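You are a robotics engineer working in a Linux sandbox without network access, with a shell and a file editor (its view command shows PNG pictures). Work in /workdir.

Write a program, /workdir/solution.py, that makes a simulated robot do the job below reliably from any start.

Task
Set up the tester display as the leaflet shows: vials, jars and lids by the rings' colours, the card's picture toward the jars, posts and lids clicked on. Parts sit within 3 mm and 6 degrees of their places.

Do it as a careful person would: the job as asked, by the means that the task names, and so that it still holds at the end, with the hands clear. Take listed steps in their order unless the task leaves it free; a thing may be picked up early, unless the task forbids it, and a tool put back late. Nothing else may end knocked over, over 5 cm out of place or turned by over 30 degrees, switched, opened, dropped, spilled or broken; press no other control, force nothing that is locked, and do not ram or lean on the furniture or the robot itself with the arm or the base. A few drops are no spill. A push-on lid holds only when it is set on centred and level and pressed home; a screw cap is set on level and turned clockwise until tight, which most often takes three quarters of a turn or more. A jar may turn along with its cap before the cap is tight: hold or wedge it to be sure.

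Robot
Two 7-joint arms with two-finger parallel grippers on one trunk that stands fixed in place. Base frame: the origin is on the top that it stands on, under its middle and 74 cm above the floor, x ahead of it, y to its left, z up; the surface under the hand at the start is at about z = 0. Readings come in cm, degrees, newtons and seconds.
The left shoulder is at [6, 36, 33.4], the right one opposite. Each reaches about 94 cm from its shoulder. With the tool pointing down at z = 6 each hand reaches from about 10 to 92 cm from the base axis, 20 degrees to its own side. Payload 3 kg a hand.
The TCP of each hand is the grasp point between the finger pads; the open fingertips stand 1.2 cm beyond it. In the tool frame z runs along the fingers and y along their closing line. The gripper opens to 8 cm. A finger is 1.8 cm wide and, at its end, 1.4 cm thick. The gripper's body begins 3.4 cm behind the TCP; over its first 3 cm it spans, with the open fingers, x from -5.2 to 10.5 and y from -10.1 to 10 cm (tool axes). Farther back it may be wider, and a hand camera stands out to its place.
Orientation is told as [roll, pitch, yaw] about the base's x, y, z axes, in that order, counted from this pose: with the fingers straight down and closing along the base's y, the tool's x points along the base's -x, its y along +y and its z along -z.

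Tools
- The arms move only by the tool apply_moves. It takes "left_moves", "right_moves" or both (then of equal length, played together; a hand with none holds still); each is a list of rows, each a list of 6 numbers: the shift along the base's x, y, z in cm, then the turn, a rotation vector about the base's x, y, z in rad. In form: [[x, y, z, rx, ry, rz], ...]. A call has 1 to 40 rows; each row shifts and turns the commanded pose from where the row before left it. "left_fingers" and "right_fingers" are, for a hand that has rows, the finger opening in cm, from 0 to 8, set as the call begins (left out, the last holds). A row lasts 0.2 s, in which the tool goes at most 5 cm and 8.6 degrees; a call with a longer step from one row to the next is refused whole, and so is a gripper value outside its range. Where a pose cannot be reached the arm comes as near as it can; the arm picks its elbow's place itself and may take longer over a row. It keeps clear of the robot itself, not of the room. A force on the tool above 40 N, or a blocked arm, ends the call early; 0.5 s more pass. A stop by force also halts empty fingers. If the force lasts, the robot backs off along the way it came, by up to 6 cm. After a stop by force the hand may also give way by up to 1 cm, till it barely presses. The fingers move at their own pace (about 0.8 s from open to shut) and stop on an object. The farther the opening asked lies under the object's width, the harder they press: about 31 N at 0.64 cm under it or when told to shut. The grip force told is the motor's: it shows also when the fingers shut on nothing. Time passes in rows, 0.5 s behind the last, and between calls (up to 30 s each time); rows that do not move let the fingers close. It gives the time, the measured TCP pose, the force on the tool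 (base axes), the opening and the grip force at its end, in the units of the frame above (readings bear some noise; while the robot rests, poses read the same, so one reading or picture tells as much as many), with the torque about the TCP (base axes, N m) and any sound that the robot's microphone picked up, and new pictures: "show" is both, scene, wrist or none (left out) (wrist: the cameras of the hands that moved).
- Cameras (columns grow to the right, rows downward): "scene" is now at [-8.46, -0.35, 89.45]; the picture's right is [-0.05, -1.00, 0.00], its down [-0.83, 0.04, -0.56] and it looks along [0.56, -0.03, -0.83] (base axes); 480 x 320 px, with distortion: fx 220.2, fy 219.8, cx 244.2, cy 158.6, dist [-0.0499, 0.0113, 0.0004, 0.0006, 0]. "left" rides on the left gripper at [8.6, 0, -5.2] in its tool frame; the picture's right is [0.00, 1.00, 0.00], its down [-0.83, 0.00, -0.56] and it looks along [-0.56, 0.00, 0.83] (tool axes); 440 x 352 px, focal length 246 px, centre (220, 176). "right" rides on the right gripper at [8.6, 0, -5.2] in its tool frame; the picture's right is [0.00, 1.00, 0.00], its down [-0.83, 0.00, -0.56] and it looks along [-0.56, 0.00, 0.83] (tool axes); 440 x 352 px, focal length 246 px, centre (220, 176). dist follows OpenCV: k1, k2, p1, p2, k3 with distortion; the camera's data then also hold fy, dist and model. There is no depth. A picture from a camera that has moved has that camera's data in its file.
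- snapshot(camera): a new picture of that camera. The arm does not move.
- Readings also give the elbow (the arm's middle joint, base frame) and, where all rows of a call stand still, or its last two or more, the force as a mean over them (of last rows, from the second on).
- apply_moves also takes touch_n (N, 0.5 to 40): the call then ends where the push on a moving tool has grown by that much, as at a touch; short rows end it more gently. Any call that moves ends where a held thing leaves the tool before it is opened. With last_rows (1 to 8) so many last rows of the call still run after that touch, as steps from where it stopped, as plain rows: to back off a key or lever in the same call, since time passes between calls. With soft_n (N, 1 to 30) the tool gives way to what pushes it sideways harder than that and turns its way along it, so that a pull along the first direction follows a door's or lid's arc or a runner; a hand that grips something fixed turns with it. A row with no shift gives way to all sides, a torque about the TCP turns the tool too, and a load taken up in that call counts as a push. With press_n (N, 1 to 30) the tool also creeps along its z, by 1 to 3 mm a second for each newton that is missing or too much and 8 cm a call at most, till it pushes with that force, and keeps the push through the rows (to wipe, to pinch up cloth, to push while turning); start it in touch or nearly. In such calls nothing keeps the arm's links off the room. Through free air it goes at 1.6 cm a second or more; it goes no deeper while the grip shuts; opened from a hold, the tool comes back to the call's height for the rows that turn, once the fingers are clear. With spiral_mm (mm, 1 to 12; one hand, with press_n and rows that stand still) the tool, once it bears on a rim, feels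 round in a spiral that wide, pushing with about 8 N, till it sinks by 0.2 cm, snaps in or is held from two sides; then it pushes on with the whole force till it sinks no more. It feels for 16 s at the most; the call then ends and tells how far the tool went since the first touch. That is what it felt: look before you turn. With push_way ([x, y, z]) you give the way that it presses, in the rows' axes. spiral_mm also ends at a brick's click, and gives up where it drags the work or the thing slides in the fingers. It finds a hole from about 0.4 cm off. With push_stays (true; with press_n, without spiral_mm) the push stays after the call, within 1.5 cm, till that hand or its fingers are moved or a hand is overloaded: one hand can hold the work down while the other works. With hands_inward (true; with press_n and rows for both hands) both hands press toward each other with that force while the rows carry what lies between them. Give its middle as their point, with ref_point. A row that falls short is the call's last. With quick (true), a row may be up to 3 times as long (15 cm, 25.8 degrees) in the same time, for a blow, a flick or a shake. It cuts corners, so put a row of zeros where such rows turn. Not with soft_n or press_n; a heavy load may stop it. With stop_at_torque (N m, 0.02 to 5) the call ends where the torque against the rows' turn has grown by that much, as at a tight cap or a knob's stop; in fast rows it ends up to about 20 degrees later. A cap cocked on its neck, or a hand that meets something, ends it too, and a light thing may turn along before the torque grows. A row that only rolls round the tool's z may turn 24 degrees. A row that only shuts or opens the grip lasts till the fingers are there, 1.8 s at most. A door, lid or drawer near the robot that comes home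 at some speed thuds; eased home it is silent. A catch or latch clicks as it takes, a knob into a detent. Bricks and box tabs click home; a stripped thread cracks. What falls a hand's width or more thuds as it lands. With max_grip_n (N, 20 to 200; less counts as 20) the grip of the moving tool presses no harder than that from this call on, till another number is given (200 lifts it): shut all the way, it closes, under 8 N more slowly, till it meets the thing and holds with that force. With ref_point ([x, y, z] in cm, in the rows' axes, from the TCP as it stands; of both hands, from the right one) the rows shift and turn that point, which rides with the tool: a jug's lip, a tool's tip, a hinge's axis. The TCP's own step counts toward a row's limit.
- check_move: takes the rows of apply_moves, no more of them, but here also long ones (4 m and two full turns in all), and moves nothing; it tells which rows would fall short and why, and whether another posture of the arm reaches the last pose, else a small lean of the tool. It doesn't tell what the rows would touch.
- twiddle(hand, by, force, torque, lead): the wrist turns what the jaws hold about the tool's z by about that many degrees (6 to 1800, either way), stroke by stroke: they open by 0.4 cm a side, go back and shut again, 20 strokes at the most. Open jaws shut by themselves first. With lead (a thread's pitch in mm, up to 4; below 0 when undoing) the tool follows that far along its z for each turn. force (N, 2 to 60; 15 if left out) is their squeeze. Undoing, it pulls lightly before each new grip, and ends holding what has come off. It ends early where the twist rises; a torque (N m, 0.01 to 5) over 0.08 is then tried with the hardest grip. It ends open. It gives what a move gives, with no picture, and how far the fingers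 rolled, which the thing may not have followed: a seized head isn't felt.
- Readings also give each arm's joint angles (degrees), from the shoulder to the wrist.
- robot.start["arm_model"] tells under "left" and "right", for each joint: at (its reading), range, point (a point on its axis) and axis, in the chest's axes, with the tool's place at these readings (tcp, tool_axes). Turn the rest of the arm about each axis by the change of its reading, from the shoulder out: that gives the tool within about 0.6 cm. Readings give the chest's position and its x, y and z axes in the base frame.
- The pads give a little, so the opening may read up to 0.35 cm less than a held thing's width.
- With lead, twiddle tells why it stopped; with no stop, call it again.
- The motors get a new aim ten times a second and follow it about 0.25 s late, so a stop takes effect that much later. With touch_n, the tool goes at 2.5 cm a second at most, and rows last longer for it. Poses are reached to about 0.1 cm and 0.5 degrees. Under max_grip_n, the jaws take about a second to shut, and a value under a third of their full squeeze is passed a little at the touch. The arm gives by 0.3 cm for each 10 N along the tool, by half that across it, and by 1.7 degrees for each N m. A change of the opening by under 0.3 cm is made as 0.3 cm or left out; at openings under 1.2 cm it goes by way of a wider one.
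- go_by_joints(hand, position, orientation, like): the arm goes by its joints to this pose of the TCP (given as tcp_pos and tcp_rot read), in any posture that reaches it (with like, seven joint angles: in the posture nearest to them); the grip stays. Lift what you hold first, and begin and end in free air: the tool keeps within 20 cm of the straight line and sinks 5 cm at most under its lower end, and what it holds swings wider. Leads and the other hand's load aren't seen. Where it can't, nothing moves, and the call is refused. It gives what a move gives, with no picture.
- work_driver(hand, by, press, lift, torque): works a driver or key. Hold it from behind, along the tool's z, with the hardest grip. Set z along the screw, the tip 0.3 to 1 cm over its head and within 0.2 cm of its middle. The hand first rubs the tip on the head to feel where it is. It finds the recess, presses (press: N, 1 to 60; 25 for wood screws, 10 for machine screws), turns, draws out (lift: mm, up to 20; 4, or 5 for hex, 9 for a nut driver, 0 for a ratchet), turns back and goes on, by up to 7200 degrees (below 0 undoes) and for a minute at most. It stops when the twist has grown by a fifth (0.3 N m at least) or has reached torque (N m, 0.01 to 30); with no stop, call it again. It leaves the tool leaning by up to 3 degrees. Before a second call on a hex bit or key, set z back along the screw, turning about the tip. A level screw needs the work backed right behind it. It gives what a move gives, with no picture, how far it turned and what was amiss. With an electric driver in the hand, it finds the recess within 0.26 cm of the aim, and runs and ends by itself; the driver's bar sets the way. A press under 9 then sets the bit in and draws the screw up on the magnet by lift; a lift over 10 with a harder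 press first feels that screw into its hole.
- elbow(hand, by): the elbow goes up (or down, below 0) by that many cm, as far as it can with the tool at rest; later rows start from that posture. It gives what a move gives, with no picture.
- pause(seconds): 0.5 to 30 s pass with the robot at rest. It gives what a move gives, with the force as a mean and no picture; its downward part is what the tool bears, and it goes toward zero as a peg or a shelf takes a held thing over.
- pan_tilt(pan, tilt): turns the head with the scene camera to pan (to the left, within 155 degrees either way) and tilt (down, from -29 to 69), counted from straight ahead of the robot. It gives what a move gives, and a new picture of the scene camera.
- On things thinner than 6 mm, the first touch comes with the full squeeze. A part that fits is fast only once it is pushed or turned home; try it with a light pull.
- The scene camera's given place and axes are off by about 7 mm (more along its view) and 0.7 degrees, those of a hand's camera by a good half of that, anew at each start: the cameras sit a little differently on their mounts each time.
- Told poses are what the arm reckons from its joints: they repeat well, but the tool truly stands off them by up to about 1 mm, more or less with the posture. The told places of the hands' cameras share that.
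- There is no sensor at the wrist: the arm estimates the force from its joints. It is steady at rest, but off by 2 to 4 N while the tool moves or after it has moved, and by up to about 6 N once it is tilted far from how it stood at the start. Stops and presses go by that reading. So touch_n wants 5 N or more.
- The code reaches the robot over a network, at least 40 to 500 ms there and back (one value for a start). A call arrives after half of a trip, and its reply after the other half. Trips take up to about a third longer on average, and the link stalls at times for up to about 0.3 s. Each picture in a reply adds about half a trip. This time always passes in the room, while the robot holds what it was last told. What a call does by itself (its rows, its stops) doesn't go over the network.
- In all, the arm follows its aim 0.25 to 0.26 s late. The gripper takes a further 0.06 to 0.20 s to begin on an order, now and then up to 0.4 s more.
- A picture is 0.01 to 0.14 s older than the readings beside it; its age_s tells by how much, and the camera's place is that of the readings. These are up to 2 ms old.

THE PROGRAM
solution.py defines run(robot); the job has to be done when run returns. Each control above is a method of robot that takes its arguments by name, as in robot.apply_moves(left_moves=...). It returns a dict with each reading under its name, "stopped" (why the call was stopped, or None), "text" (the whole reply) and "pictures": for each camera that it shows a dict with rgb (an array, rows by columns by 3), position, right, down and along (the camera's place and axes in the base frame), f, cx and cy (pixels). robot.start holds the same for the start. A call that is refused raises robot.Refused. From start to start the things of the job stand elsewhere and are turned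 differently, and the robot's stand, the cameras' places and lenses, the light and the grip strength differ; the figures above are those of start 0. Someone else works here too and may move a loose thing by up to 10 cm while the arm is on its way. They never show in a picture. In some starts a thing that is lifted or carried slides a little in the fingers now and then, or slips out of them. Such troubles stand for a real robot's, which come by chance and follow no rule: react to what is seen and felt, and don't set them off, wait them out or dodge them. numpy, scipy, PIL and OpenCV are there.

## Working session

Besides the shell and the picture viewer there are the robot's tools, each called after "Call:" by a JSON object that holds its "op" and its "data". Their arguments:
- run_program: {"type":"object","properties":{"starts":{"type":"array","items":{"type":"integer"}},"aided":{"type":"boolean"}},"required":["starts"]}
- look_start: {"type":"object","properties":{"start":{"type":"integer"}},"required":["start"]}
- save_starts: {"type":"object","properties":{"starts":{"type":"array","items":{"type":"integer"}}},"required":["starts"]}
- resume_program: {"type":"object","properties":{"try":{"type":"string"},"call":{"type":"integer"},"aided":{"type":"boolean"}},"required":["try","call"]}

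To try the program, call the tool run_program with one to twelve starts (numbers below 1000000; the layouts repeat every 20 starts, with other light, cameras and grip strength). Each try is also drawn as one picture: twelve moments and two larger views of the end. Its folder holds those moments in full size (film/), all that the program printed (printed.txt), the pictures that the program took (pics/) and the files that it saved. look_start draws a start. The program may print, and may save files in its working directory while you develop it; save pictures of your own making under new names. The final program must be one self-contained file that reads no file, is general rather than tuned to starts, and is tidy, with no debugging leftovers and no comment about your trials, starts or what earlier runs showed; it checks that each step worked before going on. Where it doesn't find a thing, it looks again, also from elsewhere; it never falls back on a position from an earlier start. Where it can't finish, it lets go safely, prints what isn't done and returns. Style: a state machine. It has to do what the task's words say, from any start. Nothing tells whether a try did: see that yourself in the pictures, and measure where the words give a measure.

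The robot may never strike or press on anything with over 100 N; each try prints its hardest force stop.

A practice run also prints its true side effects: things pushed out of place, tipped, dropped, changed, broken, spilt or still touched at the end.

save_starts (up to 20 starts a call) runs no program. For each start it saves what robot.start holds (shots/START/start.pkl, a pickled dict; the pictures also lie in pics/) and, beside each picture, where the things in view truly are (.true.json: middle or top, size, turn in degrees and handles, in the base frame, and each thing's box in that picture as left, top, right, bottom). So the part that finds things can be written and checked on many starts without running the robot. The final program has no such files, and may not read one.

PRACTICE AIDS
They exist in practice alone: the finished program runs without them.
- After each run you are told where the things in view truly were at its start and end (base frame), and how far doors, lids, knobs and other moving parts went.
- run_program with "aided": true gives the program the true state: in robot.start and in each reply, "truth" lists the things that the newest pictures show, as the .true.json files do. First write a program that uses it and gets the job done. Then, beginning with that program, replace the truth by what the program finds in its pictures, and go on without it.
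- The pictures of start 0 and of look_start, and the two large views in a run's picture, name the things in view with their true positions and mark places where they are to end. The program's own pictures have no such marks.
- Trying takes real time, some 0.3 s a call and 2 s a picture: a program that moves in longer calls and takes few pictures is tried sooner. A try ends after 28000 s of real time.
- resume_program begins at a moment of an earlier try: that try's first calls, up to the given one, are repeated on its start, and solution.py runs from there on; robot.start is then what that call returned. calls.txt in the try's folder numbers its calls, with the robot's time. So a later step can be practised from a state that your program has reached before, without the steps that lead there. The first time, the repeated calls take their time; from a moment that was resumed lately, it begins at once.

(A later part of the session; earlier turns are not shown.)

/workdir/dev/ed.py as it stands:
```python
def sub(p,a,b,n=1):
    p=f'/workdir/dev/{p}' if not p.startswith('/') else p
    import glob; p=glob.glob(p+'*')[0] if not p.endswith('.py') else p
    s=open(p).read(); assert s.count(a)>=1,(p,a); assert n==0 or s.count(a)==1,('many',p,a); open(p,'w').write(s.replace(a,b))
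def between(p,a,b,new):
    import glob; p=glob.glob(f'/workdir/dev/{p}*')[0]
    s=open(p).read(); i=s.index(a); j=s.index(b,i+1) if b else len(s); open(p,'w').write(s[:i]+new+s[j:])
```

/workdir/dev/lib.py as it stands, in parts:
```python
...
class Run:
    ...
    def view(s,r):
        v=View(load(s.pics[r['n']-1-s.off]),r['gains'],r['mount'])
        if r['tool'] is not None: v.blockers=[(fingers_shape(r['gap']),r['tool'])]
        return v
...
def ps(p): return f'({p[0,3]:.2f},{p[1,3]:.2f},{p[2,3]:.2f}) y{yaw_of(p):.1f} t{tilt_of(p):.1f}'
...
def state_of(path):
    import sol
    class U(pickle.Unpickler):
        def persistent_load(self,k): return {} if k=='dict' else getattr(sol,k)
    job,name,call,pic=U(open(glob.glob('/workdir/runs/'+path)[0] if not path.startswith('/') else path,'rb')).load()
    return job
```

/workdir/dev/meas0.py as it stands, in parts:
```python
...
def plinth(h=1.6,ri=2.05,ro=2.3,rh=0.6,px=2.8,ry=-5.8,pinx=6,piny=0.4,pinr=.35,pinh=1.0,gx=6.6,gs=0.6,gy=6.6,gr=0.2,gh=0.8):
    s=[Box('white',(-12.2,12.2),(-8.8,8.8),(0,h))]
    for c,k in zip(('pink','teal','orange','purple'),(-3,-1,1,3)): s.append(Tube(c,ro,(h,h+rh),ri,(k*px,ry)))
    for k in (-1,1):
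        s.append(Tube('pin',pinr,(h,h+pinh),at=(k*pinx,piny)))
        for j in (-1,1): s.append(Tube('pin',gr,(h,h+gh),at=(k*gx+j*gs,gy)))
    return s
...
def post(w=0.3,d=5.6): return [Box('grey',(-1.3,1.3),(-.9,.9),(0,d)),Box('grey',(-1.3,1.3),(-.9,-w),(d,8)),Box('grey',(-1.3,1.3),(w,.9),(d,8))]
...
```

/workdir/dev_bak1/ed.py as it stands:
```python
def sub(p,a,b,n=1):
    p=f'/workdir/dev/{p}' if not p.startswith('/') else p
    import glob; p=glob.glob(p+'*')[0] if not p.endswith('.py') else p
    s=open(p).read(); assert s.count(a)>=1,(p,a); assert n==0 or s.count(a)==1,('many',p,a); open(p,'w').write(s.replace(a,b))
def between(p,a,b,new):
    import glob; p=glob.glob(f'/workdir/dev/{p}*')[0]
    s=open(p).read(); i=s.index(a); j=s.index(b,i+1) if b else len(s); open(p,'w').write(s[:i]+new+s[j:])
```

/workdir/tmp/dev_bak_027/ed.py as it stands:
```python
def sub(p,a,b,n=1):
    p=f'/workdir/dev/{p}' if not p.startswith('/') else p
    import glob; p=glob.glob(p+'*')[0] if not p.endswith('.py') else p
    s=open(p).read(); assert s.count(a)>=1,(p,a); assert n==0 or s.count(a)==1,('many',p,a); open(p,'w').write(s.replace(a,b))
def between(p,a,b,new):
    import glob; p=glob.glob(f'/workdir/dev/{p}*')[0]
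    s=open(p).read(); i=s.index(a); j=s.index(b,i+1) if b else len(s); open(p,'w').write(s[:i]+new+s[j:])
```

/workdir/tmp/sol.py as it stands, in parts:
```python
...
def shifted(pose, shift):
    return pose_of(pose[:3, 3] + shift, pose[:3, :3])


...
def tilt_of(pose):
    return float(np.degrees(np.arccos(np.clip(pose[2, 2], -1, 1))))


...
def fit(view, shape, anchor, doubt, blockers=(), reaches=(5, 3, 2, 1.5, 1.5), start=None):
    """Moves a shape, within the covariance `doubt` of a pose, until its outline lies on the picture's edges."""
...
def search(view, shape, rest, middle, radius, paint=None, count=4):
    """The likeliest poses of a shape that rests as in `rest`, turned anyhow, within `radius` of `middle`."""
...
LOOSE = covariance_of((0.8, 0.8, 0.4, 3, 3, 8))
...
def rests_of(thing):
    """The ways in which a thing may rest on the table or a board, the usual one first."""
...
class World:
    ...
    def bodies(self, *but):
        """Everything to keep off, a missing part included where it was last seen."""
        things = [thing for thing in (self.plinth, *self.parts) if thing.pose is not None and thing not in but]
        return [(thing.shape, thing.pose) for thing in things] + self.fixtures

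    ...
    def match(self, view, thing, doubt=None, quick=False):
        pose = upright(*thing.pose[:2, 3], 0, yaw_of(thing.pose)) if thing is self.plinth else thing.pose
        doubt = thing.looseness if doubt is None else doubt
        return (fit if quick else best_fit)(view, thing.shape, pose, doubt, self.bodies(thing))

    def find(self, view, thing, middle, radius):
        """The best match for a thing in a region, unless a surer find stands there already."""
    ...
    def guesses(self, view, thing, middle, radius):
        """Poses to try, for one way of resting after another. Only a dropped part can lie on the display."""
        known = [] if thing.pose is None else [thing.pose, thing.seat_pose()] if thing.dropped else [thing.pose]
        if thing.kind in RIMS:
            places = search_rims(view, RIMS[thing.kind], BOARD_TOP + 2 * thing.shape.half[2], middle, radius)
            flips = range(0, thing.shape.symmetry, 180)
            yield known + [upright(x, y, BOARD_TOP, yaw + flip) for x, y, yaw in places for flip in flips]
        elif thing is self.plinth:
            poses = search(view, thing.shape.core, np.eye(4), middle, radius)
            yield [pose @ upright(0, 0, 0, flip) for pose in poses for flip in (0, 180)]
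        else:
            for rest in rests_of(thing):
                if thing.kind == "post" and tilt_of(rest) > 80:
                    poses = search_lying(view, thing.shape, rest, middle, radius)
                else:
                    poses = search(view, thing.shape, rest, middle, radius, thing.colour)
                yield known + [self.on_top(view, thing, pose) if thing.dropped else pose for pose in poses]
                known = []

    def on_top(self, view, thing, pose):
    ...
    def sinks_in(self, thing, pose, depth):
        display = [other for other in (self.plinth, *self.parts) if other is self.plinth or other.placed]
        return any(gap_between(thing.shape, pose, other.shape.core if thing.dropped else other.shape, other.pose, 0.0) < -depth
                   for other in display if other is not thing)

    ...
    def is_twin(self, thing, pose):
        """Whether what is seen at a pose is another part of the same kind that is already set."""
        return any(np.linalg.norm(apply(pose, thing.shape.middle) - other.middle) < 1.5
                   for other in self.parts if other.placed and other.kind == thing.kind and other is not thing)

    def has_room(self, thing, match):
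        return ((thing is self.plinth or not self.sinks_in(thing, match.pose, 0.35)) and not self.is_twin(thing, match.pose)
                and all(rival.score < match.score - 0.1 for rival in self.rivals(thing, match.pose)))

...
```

```bash
cd /workdir && awk '/FORCED/{c++} c>=1' runs/045_start13/log.txt | grep -v "match [0-9]* [a-z]* \(vial\|jar\|lid\)\|  plan \|press_n" | cut -c1-175 | sed -n 108,330p | grep -v "go_by\|pic "
```

```text
[142   370s r 667]   find 30 post q0.80 v1.00 (49.40,10.32,0.91) y-164.6 t84.9
[142   370s r 667] == approach post 
[143   373s r 669]     apply l 4  [55.38, 16.02, 34.01] [0.0, -8.0, -165.5] F [1.9, -0.3, -0.7] g 8.0 J [26, 1, -5, 115, 5, 71, -147] ez 64.89  
[145   378s r 673]     apply l 6 {'left_fingers': 8.0} [47.84, 16.11, 12.55] [2.8, -15.1, -75.5] F [1.7, 0.6, 0.7] g 8.0 J [27, 7, 1, 149, 39, 14, -84] ez 63.8  
[146   378s r 675]   match 31 post q0.84 v1.00 (49.38,10.31,0.86) y-165.2 t83.9 d [-0.02 -0.01 -0.06]
[147   381s r 677]     apply l 6 {'left_fingers': 3.9000000000000004} [47.79, 15.98, 4.84] [2.0, -14.3, -75.4] F [0.9, 1.4, 1.8] g 3.92 J [20, 21, 11, 144, 55, 6, -100] ez 59.
[148   381s r 679]   match 32 post q0.77 v0.96 (49.32,10.26,1.04) y-165.7 t85.3 d [-0.06 -0.06  0.16]
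[148   381s r 711]   find 32 post q0.77 v0.96 (49.33,10.26,1.04) y-165.7 t85.3
[148   381s r 711] == grasp post 
[149   406s r 726]     apply l 6 {'touch_n': 9} [47.81, 16.02, 2.24] [1.8, -14.7, -75.8] F [0.3, 0.8, -0.3] g 3.92 J [14, 27, 16, 141, 60, 2, -107] ez 57.99  
[150   407s r 728]     apply l 1 {'left_fingers': 0.0} [47.81, 16.01, 2.26] [1.8, -14.7, -75.8] F [0.4, 0.7, -0.2] g 2.56 J [14, 27, 16, 141, 60, 3, -106] ez 57.99  
[151   409s r 731]     apply l 4  [47.84, 16.02, 5.29] [1.8, -14.7, -75.8] F [-0.3, 2.0, -0.8] g 2.56 J [19, 21, 11, 144, 54, 7, -100] ez 60.09  
[151   409s r 731] == carry post 
[152   410s r 733]     apply l 3  [47.76, 16.05, 11.29] [1.8, -14.7, -75.8] F [2.2, 1.8, -1.7] g 2.56 J [25, 9, 3, 149, 40, 14, -86] ez 63.29  
[153   413s r 738]     apply l 12  [49.24, 6.16, 11.45] [0.1, 69.9, -78.7] F [2.6, -1.2, -1.2] g 2.56 J [59, 53, -15, 82, -23, 107, -30] ez 45.99  
[153   413s r 738] == align post 
[154   413s r 747]   match 33 plinth q0.99 v0.08 (57.45,1.32,0.01) y11.4 t0.0 d [ 0.01 -0.02  0.02]
[155   420s r 754]     apply l 1  [49.22, 6.2, 13.49] [0.0, 69.9, -78.8] F [1.4, -0.9, -1.3] g 2.56 J [59, 51, -16, 83, -24, 108, -31] ez 47.3  
[156   422s r 758]     apply l 9  [49.15, 6.12, 13.51] [0.1, -0.1, -78.9] F [1.3, -0.3, 0.0] g 2.56 J [41, 14, -6, 133, 3, 33, -46] ez 61.9  
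[157   424s r 760]     apply l 5 {'touch_n': 15} [49.22, 6.05, 11.49] [0.1, 0.1, -78.9] F [1.4, 0.0, 1.8] g 2.56 J [43, 17, -8, 132, 5, 30, -48] ez 61.09  
[158   424s r 773]   held post q0.98 v0.93 meas [ 0.32  0.02  1.6   0.11 10.87  0.17] sd [0.13 0.1  0.15 0.67 1.06 0.7 ] used [ 0.32  0.02  1.6   0.11 10.87  0.17]
[158   424s r 773]   match 34 plinth q0.97 v0.62 (57.46,1.37,0.04) y11.2 t0.2 d [0.02 0.03 0.05]
[159   430s r 779]     apply l 1  [49.22, 6.11, 14.25] [0.1, 0.1, -79.0] F [2.3, 0.6, -1.4] g 2.56 J [44, 14, -9, 132, 3, 34, -47] ez 62.21  
[160   433s r 783]     apply l 8  [49.37, 5.88, 14.26] [0.7, 59.1, -78.5] F [0.5, -2.2, -1.8] g 2.56 J [58, 43, -15, 91, -21, 98, -29] ez 51.21  
[161   436s r 786]     apply l 9 {'touch_n': 15} [49.4, 5.89, 9.79] [0.6, 59.0, -78.5] F [1.1, -2.9, -0.3] g 2.56 J [57, 47, -14, 90, -21, 94, -28] ez 48.89  
[162   436s r 797]   match 35 plinth q0.99 v0.08 (57.50,1.33,-0.02) y11.4 t0.0 d [ 0.04 -0.04 -0.06]
[162   436s r 797] == insert post 
[163   442s r 802]     apply l 1  [49.4, 5.86, 9.37] [0.6, 59.0, -78.5] F [1.0, -2.6, -0.4] g 2.56 J [57, 48, -14, 90, -20, 94, -28] ez 48.69  
[164   442s r 803]     apply l 1  [49.38, 5.89, 9.25] [0.6, 59.0, -78.5] F [1.1, -2.4, 0.2] g 2.56 J [57, 48, -14, 90, -20, 94, -28] ez 48.62  
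[165   445s r 806]     apply l 7 {'touch_n': 7.0} [49.3, 5.89, 7.75] [0.6, 59.0, -78.5] F [2.3, -0.2, -0.7] g 2.56 J [57, 50, -13, 89, -20, 93, -27] ez 47.79  
[165   445s r 806] == press post h-0.26 off [-0.07  0.01]
[171   456s r 822] !! TROUBLE press post it does not click
[171   456s r 822] == recover post h-0.41 off [ 0.01 -0.13]
[172   457s r 824]     apply l 1  [49.39, 5.77, 7.6] [0.4, 58.9, -78.6] F [1.9, -1.7, 1.1] g 2.56 J [56, 50, -13, 89, -20, 93, -27] ez 47.59  
[172   457s r 824] == draw_back post 
[173   460s r 828]     apply l 12  [49.33, 5.88, 18.86] [0.4, 59.1, -78.6] F [0.2, -1.2, -3.5] g 2.56 J [57, 38, -14, 91, -23, 102, -30] ez 53.29  
[174   460s r 841]   held post q0.73 v0.92 meas [-0.83 -0.1  -0.54  0.89 -0.98 -1.44] sd [0.19 0.13 0.29 0.78 2.3  0.74] used [-0.83 -0.1  -0.54  0.89 -0.98 -1.44]
[174   460s r 842]   match 36 plinth q0.94 v0.15 (57.48,1.35,0.00) y11.4 t0.0 d [ 0.02 -0.02 -0.04]
[174   460s r 842] == carry post 
[175   471s r 854]     apply l 23  [48.88, 7.49, 12.65] [-1.0, 60.4, 99.3] F [1.7, 2.1, 4.1] g 2.56 J [46, 17, -24, 141, 110, 56, 28] ez 61.41  
[175   471s r 854] == align post 
[176   471s r 859]   held post q0.78 v0.85 meas [ 0.8   0.07  1.06 -0.75  7.6   1.13] sd [0.14 0.1  0.14 0.68 1.06 0.71] used [ 0.59  0.05  0.88 -0.28  6.65  0.62]
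[176   471s r 859]   match 37 plinth q0.98 v0.84 (57.41,1.35,-0.00) y11.3 t0.0 d [-0.05 -0.02 -0.04]
[177   476s r 864]     apply l 1  [48.87, 7.49, 13.16] [-1.0, 60.4, 99.1] F [2.3, 2.0, 1.4] g 2.56 J [46, 16, -24, 141, 110, 55, 28] ez 61.59  
[178   478s r 866]     apply l 1  [48.88, 7.74, 13.19] [-0.5, 53.6, 100.1] F [2.9, 1.6, 0.2] g 2.56 J [49, 15, -24, 140, 106, 47, 34] ez 62.09  
[179   480s r 868]     apply l 7 {'touch_n': 15} [48.81, 7.68, 10.11] [-0.4, 53.7, 100.1] F [3.3, 1.3, 2.1] g 2.56 J [48, 20, -22, 139, 110, 49, 30] ez 60.6  
[180   480s r 875]   held post q0.71 v0.73 meas [-0.33  0.06  0.44 -0.83  1.22  1.01] sd [0.16 0.13 0.16 0.79 1.23 0.75] used [-0.08  0.01  0.15 -0.29  0.58  0.31]
[180   480s r 875]   match 38 plinth q0.98 v0.81 (57.42,1.35,0.02) y11.3 t0.1 d [ 0.02 -0.    0.02]
[181   485s r 881]     apply l 1 {'touch_n': 15} [48.93, 7.68, 10.24] [-0.6, 53.2, 100.4] F [2.4, 0.8, 1.3] g 2.56 J [48, 20, -22, 139, 110, 48, 30] ez 60.7  
[182   485s r 891]   held post q0.72 v0.68 meas [-0.37  0.02  0.38 -0.29  0.66  0.34] sd [0.16 0.13 0.15 0.78 1.19 0.75] used [-0.08  0.    0.1  -0.08  0.26  0.08]
[182   485s r 891]   match 39 plinth q0.98 v0.82 (57.45,1.37,0.03) y11.3 t0.1 d [0.02 0.02 0.01]
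[183   491s r 897]     apply l 1 {'touch_n': 15} [48.93, 7.67, 10.45] [-0.8, 52.7, 100.3] F [1.8, 1.1, -0.5] g 2.56 J [48, 19, -22, 139, 109, 48, 30] ez 60.8  
[184   491s r 907]   held post q0.66 v0.75 meas [-0.39  0.05  0.36 -0.74  0.5   0.9 ] sd [0.17 0.13 0.17 0.78 1.35 0.75] used [-0.07  0.01  0.07 -0.15  0.16  0.17]
[184   491s r 907]   match 40 plinth q0.99 v0.83 (57.44,1.37,-0.01) y11.3 t0.0 d [-0.01 -0.   -0.04]
[184   491s r 907] == insert post 
[185   498s r 913]     apply l 1  [48.91, 7.67, 9.96] [0.1, 52.6, 101.5] F [1.4, 1.2, 1.7] g 2.56 J [48, 20, -22, 139, 110, 48, 31] ez 60.5  
[186   498s r 914]     apply l 1  [49.02, 7.66, 9.88] [0.0, 52.6, 101.4] F [1.0, 0.9, 1.4] g 2.56 J [48, 20, -22, 139, 110, 48, 30] ez 60.49  
[187   501s r 917]     apply l 7 {'touch_n': 7.0} [49.0, 7.61, 8.33] [0.0, 52.6, 101.4] F [1.3, 0.7, 3.4] g 2.56 J [47, 23, -22, 138, 112, 49, 29] ez 59.62  
[187   501s r 917] == press post h-0.49 off [-0.07  0.05]
[193   512s r 935] !! TROUBLE press post it does not click
[193   512s r 935] == recover post h-1.15 off [-0.05  0.11]
[194   513s r 936]     apply l 1  [49.03, 7.66, 7.68] [0.0, 52.6, 101.4] F [1.3, 2.1, 2.3] g 2.56 J [47, 24, -21, 137, 112, 49, 28] ez 59.21  
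[194   513s r 936] == draw_back post 
[195   516s r 940]     apply l 12  [48.97, 7.61, 17.84] [0.0, 52.5, 101.5] F [0.7, 1.2, 2.3] g 0.0 J [48, 7, -21, 142, 99, 41, 42] ez 63.9 STOP stopped in row 11 (left hand): 
[195   516s r 940] !! TROUBLE draw_back post the left hand was stopped: stopped in row 11 (left hand): the held thing left the tool; the commanded pose is now the measured one
[195   516s r 940] == recover post h9.02 off [-0.1   0.06]
[196   517s r 941]     apply l 1  [48.98, 7.6, 17.84] [0.0, 52.6, 101.4] F [0.8, 1.3, 2.4] g 0.0 J [48, 7, -21, 142, 99, 41, 42] ez 63.9  
[197   519s r 942]     apply l 1 {'left_fingers': 0.6} [48.98, 7.6, 17.84] [0.0, 52.6, 101.4] F [0.8, 1.3, 2.4] g 0.6 J [48, 7, -21, 142, 99, 41, 42] ez 63.9  
[198   521s r 943]     apply l 9  [48.96, 7.63, 34.07] [0.0, 52.5, 101.4] F [1.4, 2.0, -0.2] g 0.6 J [45, -15, -18, 143, 70, 37, 74] ez 65.99  
[198   521s r 943] == choose_part post 
[198   521s r 943] == find_parts post 
[200   526s r 947]     apply l 2 {'left_fingers': 8.0} [48.58, 7.95, 29.78] [0.2, 17.8, -59.7] F [0.3, -0.5, -1.6] g 8.0 J [46, 5, -11, 115, -7, 76, -22] ez 64.2  
[201   526s r 952]   find 41 post q1.00 v1.00 (49.39,9.60,1.05) y-171.0 t89.6
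[201   526s r 953]   find 41 purple vial q0.00 v0.00 
[201   526s r 953]   find 41 purple vial q0.00 v0.00 
[201   526s r 953] == choose_part post 
[201   526s r 954] == approach post 
[202   533s r 957]     apply l 2  [48.55, 8.03, 34.02] [0.2, 17.8, -59.7] F [0.0, 0.6, -1.8] g 8.0 J [46, 3, -10, 112, -7, 82, -22] ez 64.6  
[205   542s r 963]     apply r 4 {'right_fingers': 8.0} [41.06, 35.52, 18.66] [0.2, 0.0, 90.3] F [-0.6, -1.4, -0.2] g 8.0 J [62, 61, 4, 44, -3, 75, -26] ez 41.49  
[206   542s r 964]   match 42 post q0.94 v1.00 (41.00,35.48,0.43) y89.6 t0.3 d [-0.02 -0.07 -0.04]
[207   545s r 966]     apply r 6 {'right_fingers': 3.1} [40.99, 35.52, 10.61] [0.2, 0.0, 89.8] F [-1.2, -2.0, -0.4] g 3.12 J [62, 66, 4, 46, -3, 67, -25] ez 38.6  
[208   545s r 967]   match 43 post q0.89 v1.00 (40.96,35.53,0.55) y90.1 t0.3 d [-0.04  0.01  0.1 ]
[208   545s r 967] == grasp post 
[209   549s r 969]     apply r 9 {'touch_n': 9} [41.01, 35.51, 6.57] [0.2, 0.0, 89.8] F [-0.9, -1.1, 1.0] g 3.12 J [62, 71, 4, 44, -4, 65, -25] ez 36.01  
[210   550s r 970]     apply r 1 {'right_fingers': 0.0} [41.01, 35.5, 6.56] [0.2, 0.0, 89.8] F [-0.9, -1.2, 1.0] g 1.8 J [62, 71, 4, 44, -4, 65, -25] ez 36.01  
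[211   552s r 972]     apply r 4  [41.03, 35.53, 9.59] [0.2, 0.0, 89.8] F [-1.1, -1.5, -1.6] g 1.8 J [62, 68, 4, 46, -4, 67, -25] ez 37.91  
[211   552s r 972] == carry post 
[212   555s r 977]     apply r 13  [61.09, 11.88, 15.28] [0.0, 0.1, 17.8] F [0.3, -0.7, -1.1] g 0.0 J [49, 44, -11, 80, 9, 56, 18] ez 50.42 STOP stopped in row 13 (right hand)
[213   557s r 978]     apply r 1 {'right_fingers': 1.0} [62.92, 9.68, 15.23] [-0.1, 0.0, 11.3] F [-1.2, -0.5, -0.7] g 1.0 J [48, 44, -12, 80, 10, 57, 22] ez 50.39  
[214   558s r 978]     apply r 1 {'right_fingers': 0.0} [62.91, 9.69, 15.22] [-0.1, 0.0, 11.3] F [-1.2, -0.5, -0.7] g 0.0 J [48, 44, -12, 80, 10, 57, 22] ez 50.39  
[214   558s r 978] FORCED DROP post 13 14
[214   558s r 978] !! TROUBLE carry post practice drop
[214   558s r 978] == recover post h7.77 off [ 0.03 -0.01]
[215   559s r 979]     apply r 1  [62.91, 9.69, 15.22] [-0.1, 0.0, 11.3] F [-1.2, -0.5, -0.7] g 0.0 J [48, 44, -12, 80, 10, 57, 22] ez 50.39  
[216   560s r 980]     apply r 1 {'right_fingers': 0.6} [62.91, 9.69, 15.22] [-0.1, 0.0, 11.3] F [-1.2, -0.5, -0.7] g 0.6 J [48, 44, -12, 80, 10, 57, 22] ez 50.39  
[217   563s r 981]     apply r 10  [62.87, 9.7, 33.92] [-0.1, 0.0, 11.3] F [-1.6, -1.8, -1.8] g 0.6 J [47, 36, -13, 67, 7, 78, 24] ez 54.4  
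[217   563s r 981] == choose_part post 
[217   563s r 981] == find_parts post 
[220   570s r 986]     apply l 2 {'left_fingers': 8.0} [61.9, 9.76, 29.74] [-0.3, 18.2, 0.0] F [1.4, -0.9, 0.3] g 8.0 J [22, 24, 1, 88, 7, 85, 21] ez 58.79  
[221   570s r1017]   find 44 post q0.74 v1.00 (62.79,15.71,1.38) y165.7 t92.0
[221   570s r1018]   find 44 purple vial q0.00 v0.00 
[221   570s r1052]   find 44 post q0.75 v1.00 (62.81,15.75,1.26) y161.7 t91.7
[221   570s r1053]   find 44 purple vial q0.00 v0.00 
[222   602s r1071]     apply l 2  [61.89, 9.73, 34.02] [-0.3, 18.1, 0.1] F [2.0, 0.3, -1.3] g 8.0 J [22, 23, 1, 83, 7, 90, 22] ez 59.2  
[226   610s r1077]     apply l 1 {'left_fingers': 8.0} [44.54, 24.84, 31.26] [0.0, 17.9, 30.0] F [0.7, -0.8, -0.7] g 8.0 J [10, -16, 1, 137, 12, 73, 36] ez 66.1  
[227   610s r1078]   match 46 post q0.79 v1.00 (63.11,15.53,1.33) y171.8 t92.7 d [ 0.32 -0.19 -0.05]
[227   610s r1118]   find 46 post q0.80 v1.00 (63.08,15.52,1.39) y175.3 t92.5
[227   610s r1118]   find 46 purple vial q0.00 v0.00 
[228   633s r1132]     apply l 1  [44.49, 24.82, 33.99] [0.0, 17.9, 30.0] F [1.5, -0.2, -1.8] g 8.0 J [10, -18, 1, 135, 12, 77, 36] ez 66.0  
[231   640s r1137]     apply r 1 {'right_fingers': 8.0} [53.45, -35.7, 31.24] [-0.1, 17.9, 90.0] F [-1.4, -0.8, -0.1] g 8.0 J [5, -10, 1, 133, -20, 60, -73] ez 66.01  
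[232   640s r1163]   find 47 post q0.00 v0.00 
[232   640s r1163]   find 47 purple vial q0.83 v1.00 (61.27,-35.79,0.19) y0.4 t1.7
[233   660s r1173]     apply r 1  [53.43, -35.71, 34.02] [0.0, 17.8, 90.0] F [-0.7, -0.1, -1.3] g 8.0 J [5, -12, 1, 131, -20, 64, -74] ez 66.0  
[235   664s r1175]     apply r 2 {'right_fingers': 8.0} [79.8, -30.51, 26.71] [-0.1, -11.9, 29.9] F [-0.9, -0.9, 0.3] g 8.0 J [3, 32, 0, 86, 7, 52, -30] ez 55.88  
[236   664s r1208]   find 48 post q0.00 v0.00 
[236   664s r1208]   find 48 purple vial q0.00 v0.00 
[237   688s r1220]     apply r 2  [79.76, -30.55, 34.04] [-0.1, -11.9, 29.9] F [-2.2, -1.6, -1.0] g 8.0 J [3, 29, 0, 80, 6, 61, -29] ez 57.1  
[240   696s r1224]     apply l 1 {'left_fingers': 8.0} [34.46, -30.65, 31.24] [0.1, 18.2, -179.8] F [1.4, 1.5, 0.4] g 8.0 J [69, 30, 3, 82, -21, 64, -100] ez 56.79  
[241   696s r1254]   find 49 post q0.00 v0.00 
[241   696s r1254]   find 49 purple vial q0.00 v0.00 
[241   696s r1254] == choose_part post 
[241   696s r1255] == size_up post 
[242   717s r1265]     apply l 1  [34.48, -30.64, 34.01] [0.0, 18.1, -179.9] F [1.1, 0.8, -0.2] g 8.0 J [68, 29, 3, 79, -20, 67, -102] ez 57.1  
[245   727s r1270]     apply r 4 {'right_fingers': 8.0} [41.71, 12.43, 18.76] [0.1, -8.1, 9.4] F [0.0, -0.8, -0.8] g 8.0 J [52, 17, 2, 120, -10, 37, 53] ez 61.11  
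[246   727s r1272]   find 50 post q0.89 v1.00 (49.19,9.59,0.94) y9.1 t85.1
[246   727s r1272] == approach post 
[247   731s r1274]     apply r 4  [41.6, 12.39, 33.93] [0.1, -8.1, 9.4] F [-1.0, -1.7, -0.7] g 8.0 J [52, 6, 4, 112, -7, 57, 49] ez 64.0  
[250   740s r1279]     apply l 6 {'left_fingers': 8.0} [48.22, 15.44, 12.59] [-0.2, -15.0, -80.8] F [-0.5, 0.6, 1.5] g 8.0 J [24, 8, 2, 146, 36, 21, -88] ez 63.61  
[251   740s r1280]   match 51 post q0.82 v1.00 (49.44,9.82,1.28) y10.1 t85.8 d [0.25 0.23 0.34]
[252   743s r1281]     apply l 6 {'left_fingers': 3.9000000000000004} [48.41, 15.51, 4.82] [0.6, -15.7, -80.6] F [0.9, 0.2, 2.1] g 3.84 J [20, 22, 10, 142, 54, 11, -105] ez 59
[253   743s r1282]   match 52 post q0.73 v1.00 (49.38,9.63,0.96) y9.6 t85.0 d [ 0.02 -0.   -0.07]
[253   743s r1294]   find 52 post q0.73 v1.00 (49.38,9.63,0.95) y9.6 t85.0
[253   743s r1294] == grasp post 
[254   757s r1303]     apply l 6 {'touch_n': 9} [48.4, 15.51, 2.24] [1.1, -15.3, -80.8] F [-0.9, 2.2, -0.6] g 3.84 J [17, 27, 13, 140, 58, 7, -110] ez 58.0  
[255   759s r1304]     apply l 1 {'left_fingers': 0.0} [48.41, 15.51, 2.25] [1.1, -15.3, -80.8] F [-0.8, 2.3, -0.5] g 2.56 J [17, 27, 13, 140, 58, 7, -110] ez 58.0  
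[256   760s r1307]     apply l 4  [48.41, 15.46, 5.26] [1.1, -15.3, -80.9] F [0.9, 2.7, -1.3] g 2.56 J [20, 21, 9, 142, 52, 10, -103] ez 60.0  
[256   760s r1307] == carry post 
[257   762s r1309]     apply l 3  [48.4, 15.51, 11.87] [1.1, -15.3, -80.8] F [-0.8, -0.3, 0.4] g 2.56 J [24, 9, 3, 147, 39, 18, -90] ez 63.3  
[258   765s r1313]     apply l 11  [49.39, 6.21, 11.98] [0.7, 69.8, -78.2] F [1.0, -1.7, -1.3] g 2.56 J [58, 52, -14, 82, -24, 107, -30] ez 46.49  
[258   765s r1313] == align post 
[259   765s r1323]   match 53 plinth q0.99 v0.09 (57.46,1.36,-0.01) y11.3 t0.0 d [ 0.02 -0.    0.  ]
[260   771s r1330]     apply l 1  [49.38, 6.25, 13.0] [0.3, 69.8, -78.5] F [1.4, -2.1, -1.0] g 2.56 J [58, 51, -14, 83, -24, 108, -30] ez 47.01  
[261   774s r1334]     apply l 9  [49.48, 6.31, 13.03] [-0.1, 0.0, -78.5] F [1.2, 0.0, 0.3] g 2.56 J [39, 15, -5, 132, 2, 33, -46] ez 61.7  
[262   775s r1336]     apply l 3 {'touch_n': 15} [49.47, 6.24, 12.0] [-0.2, 0.2, -78.6] F [-0.6, -0.4, 0.5] g 2.56 J [39, 17, -5, 132, 2, 32, -46] ez 61.3  
[263   775s r1341]   held post q0.98 v0.93 meas [ 0.37  0.05  1.46  0.07 10.61  0.09] sd [0.13 0.1  0.15 0.66 1.05 0.7 ] used [ 0.37  0.05  1.46  0.07 10.61  0.09]
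[263   775s r1342]   match 54 plinth q0.96 v0.64 (57.45,1.39,0.06) y11.2 t0.1 d [0.01 0.02 0.07]
[264   781s r1348]     apply l 1  [49.46, 6.25, 14.17] [0.0, 0.1, -78.6] F [0.0, 0.1, -0.2] g 2.56 J [39, 14, -5, 132, 2, 34, -46] ez 62.09  
[265   784s r1353]     apply l 8  [49.42, 6.08, 14.13] [0.2, 59.2, -78.4] F [2.4, -1.1, -0.6] g 2.56 J [56, 43, -12, 91, -22, 98, -28] ez 51.21  
[266   788s r1357]     apply l 9 {'touch_n': 15} [49.51, 6.05, 9.78] [0.2, 59.2, -78.4] F [2.4, -1.6, -1.8] g 2.56 J [55, 47, -12, 90, -22, 95, -27] ez 48.88  
[267   788s r1363]   match 55 plinth q0.94 v0.08 (57.46,1.36,-0.01) y11.2 t0.0 d [ 0.   -0.03 -0.07]
[267   788s r1363] == insert post 
[268   793s r1370]     apply l 1  [49.42, 5.97, 9.35] [0.2, 59.2, -78.3] F [1.8, -3.0, -2.0] g 2.56 J [55, 48, -12, 89, -22, 95, -27] ez 48.59  
[269   794s r1371]     apply l 1  [49.47, 5.98, 9.21] [0.2, 59.2, -78.4] F [1.9, -2.3, -2.6] g 2.56 J [55, 48, -11, 89, -22, 95, -27] ez 48.47  
[270   796s r1374]     apply l 7 {'touch_n': 7.0} [49.44, 5.95, 7.65] [0.2, 59.2, -78.4] F [1.3, -1.5, -0.4] g 2.56 J [55, 50, -11, 88, -21, 94, -26] ez 47.59  
[270   796s r1374] == press post h-0.30 off [0.08 0.02]
[276   808s r1390] !! TROUBLE press post it does not click
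[276   808s r1390] == recover post h-0.34 off [ 0.09 -0.1 ]
[277   809s r1392]     apply l 1  [49.44, 5.85, 7.61] [0.2, 59.0, -78.7] F [0.3, -2.9, 1.4] g 2.56 J [55, 50, -11, 89, -22, 94, -26] ez 47.71  
[277   809s r1392] == draw_back post 
[278   812s r1396]     apply l 12  [49.35, 5.99, 18.82] [0.1, 59.1, -78.8] F [0.4, -1.5, -4.1] g 2.56 J [56, 38, -11, 91, -24, 102, -30] ez 53.29  
[279   812s r1402]   held post q0.71 v0.98 meas [-0.03 -0.07 -1.27 -0.05 -3.48 -0.21] sd [0.12 0.1  0.14 0.66 1.07 0.69] used [-0.03 -0.07 -1.27 -0.05 -3.48 -0.21]
[279   812s r1403]   match 56 plinth q0.96 v0.15 (57.45,1.37,0.01) y11.1 t0.0 d [-0.   -0.02 -0.04]
[279   812s r1403] == carry post 
[280   822s r1416]     apply l 23  [49.14, 7.56, 11.56] [-0.4, 63.1, 100.9] F [1.5, 2.2, 3.2] g 2.56 J [42, 20, -20, 140, 113, 59, 25] ez 60.6  
[280   822s r1416] == align post 
[281   822s r1416]   held post q0.75 v0.99 meas [ 0.01 -0.05 -0.05 -0.27 -0.38  0.01] sd [0.12 0.1  0.14 0.65 1.01 0.69] used [ 0.   -0.03 -0.02 -0.14 -0.2   0.  ]
[281   822s r1417]   match 57 plinth q0.98 v0.85 (57.42,1.37,0.01) y11.2 t0.0 d [-0.03 -0.02 -0.04]
[282   825s r1419]     apply l 6 {'touch_n': 15} [49.17, 7.52, 8.89] [-0.4, 63.1, 101.2] F [1.1, 1.2, 2.4] g 2.56 J [41, 24, -20, 139, 116, 61, 22] ez 59.11  
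[283   825s r1420]   held post q0.77 v0.99 meas [ 0.03 -0.01  0.    0.02 -0.23  0.04] sd [0.12 0.1  0.14 0.65 1.02 0.69] used [ 0.01 -0.01  0.    0.   -0.08  0.01]
[283   825s r1421]   match 58 plinth q0.98 v0.81 (57.43,1.39,0.01) y11.2 t0.2 d [ 0.01  0.01 -0.  ]
[283   825s r1421] == insert post 
[284   827s r1422]     apply l 1  [49.17, 7.49, 8.48] [-0.4, 63.1, 101.2] F [1.5, 1.0, 4.8] g 2.56 J [41, 25, -19, 139, 116, 61, 22] ez 58.78  
[285   828s r1424]     apply l 1  [49.15, 7.48, 8.48] [-0.7, 63.1, 101.1] F [2.3, 2.6, 10.0] g 2.56 J [41, 25, -19, 139, 116, 61, 22] ez 58.78  
[286   829s r1425]     apply l 7 {'touch_n': 7.0} [49.07, 7.47, 8.49] [-0.4, 63.1, 101.2] F [1.1, 1.9, 4.3] g 2.56 J [41, 25, -19, 139, 116, 61, 22] ez 58.91 STOP stopped in r
[287   847s r1457]       TEXT finger_gap: 8.0 | right_finger_force: 0.0 | right_joint angles: [-33.6, -21.8, -1.2, 128.6, -0.5, 73.0, 0.3] | right_elbow: [2.49, -33.88, 65.8] 
[288   848s r1460] == press post h0.28 off [0.02 0.6 ]
[292   856s r1471] == release post h0.07 off [0.01 0.53]
```

```bash
cd /workdir/dev && python3 - <<'E'
from ed import *
sub('p5','''                    poses = search(view, thing.shape, rest, middle, radius, thing.colour)
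                yield''','''                    poses = search(view, thing.shape, rest, middle, radius, thing.colour)
                if thing.kind == "post" and thing.dropped and tilt_of(rest) < 1:       # it shows less well on the plinth
                    poses += search(view, thing.shape, rest, self.plinth.middle, 13.0)
                yield''')
sub('p5','''        return ((thing is self.plinth or not self.sinks_in(thing, match.pose, 0.35)) and not self.is_twin(thing, match.pose)
''','''        sunk = thing is not self.plinth and self.sinks_in(thing, match.pose, 0.7 if thing.dropped else 0.35)
        return (not sunk and not self.is_twin(thing, match.pose)
''')
E
python3 - <<'E'
from lib import *
R=Run('046_start2'); r=R.rec[0]; v=R.view(r)
job=state_of('046_start2/state_0144.pkl'); w=job.world; post=[p for p in w.parts if p.kind=='post' and not p.placed][0]
t=time.time(); m=w.find(v,post,post.middle*[1,1,0],27.0); print(m.score,ps(m.pose),time.time()-t)
g=next(w.guesses(v,post,post.middle*[1,1,0],27.0))
for p in g:
    m=fit(v,post.shape,p,LOOSE,w.bodies(post),reaches=(7,4,3,2,1.5)); print(ps(p),'|',round(m.score,2),ps(m.pose))
# a view that does not show the plinth at all
v.pose=shifted(v.pose,(0,-80,0)); 
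try: print(search(v,post.shape,rests_of(post)[0],w.plinth.middle,13.0))
except Exception as e: print('ERR',e)
E
```

```text
0.8615002725796211 (58.62,11.27,1.82) y-109.9 t85.9 3.1401774883270264
(56.07,-5.44,8.15) y-106.9 t0.1 | 0.24 (55.88,-4.95,8.03) y-114.8 t4.5
(56.09,-5.46,1.42) y-106.8 t0.0 | 0.06 (55.43,-4.77,1.51) y-99.9 t1.7
(36.38,-19.54,0.30) y83.1 t0.0 | 0.54 (35.90,-19.41,0.61) y89.1 t4.1
(36.38,-21.69,0.30) y83.1 t0.0 | 0.52 (35.58,-21.23,0.44) y87.1 t6.7
(38.96,-22.12,0.30) y83.1 t0.0 | 0.54 (39.66,-22.03,-0.02) y83.1 t7.2
(47.13,-18.25,0.30) y110.8 t0.0 | 0.3 (47.17,-18.19,0.10) y117.4 t1.7
(47.21,4.02,1.30) y69.2 t0.0 | 0.22 (47.80,4.32,1.33) y75.3 t5.5
(48.89,1.93,1.30) y13.8 t0.0 | 0.2 (48.67,1.92,1.49) y16.2 t2.9
(44.70,-4.35,1.30) y69.2 t0.0 | 0.38 (44.33,-4.17,1.31) y54.4 t4.2
(49.72,9.47,1.30) y13.8 t0.0 | 0.32 (49.83,8.82,1.20) y14.8 t6.0
[]
```

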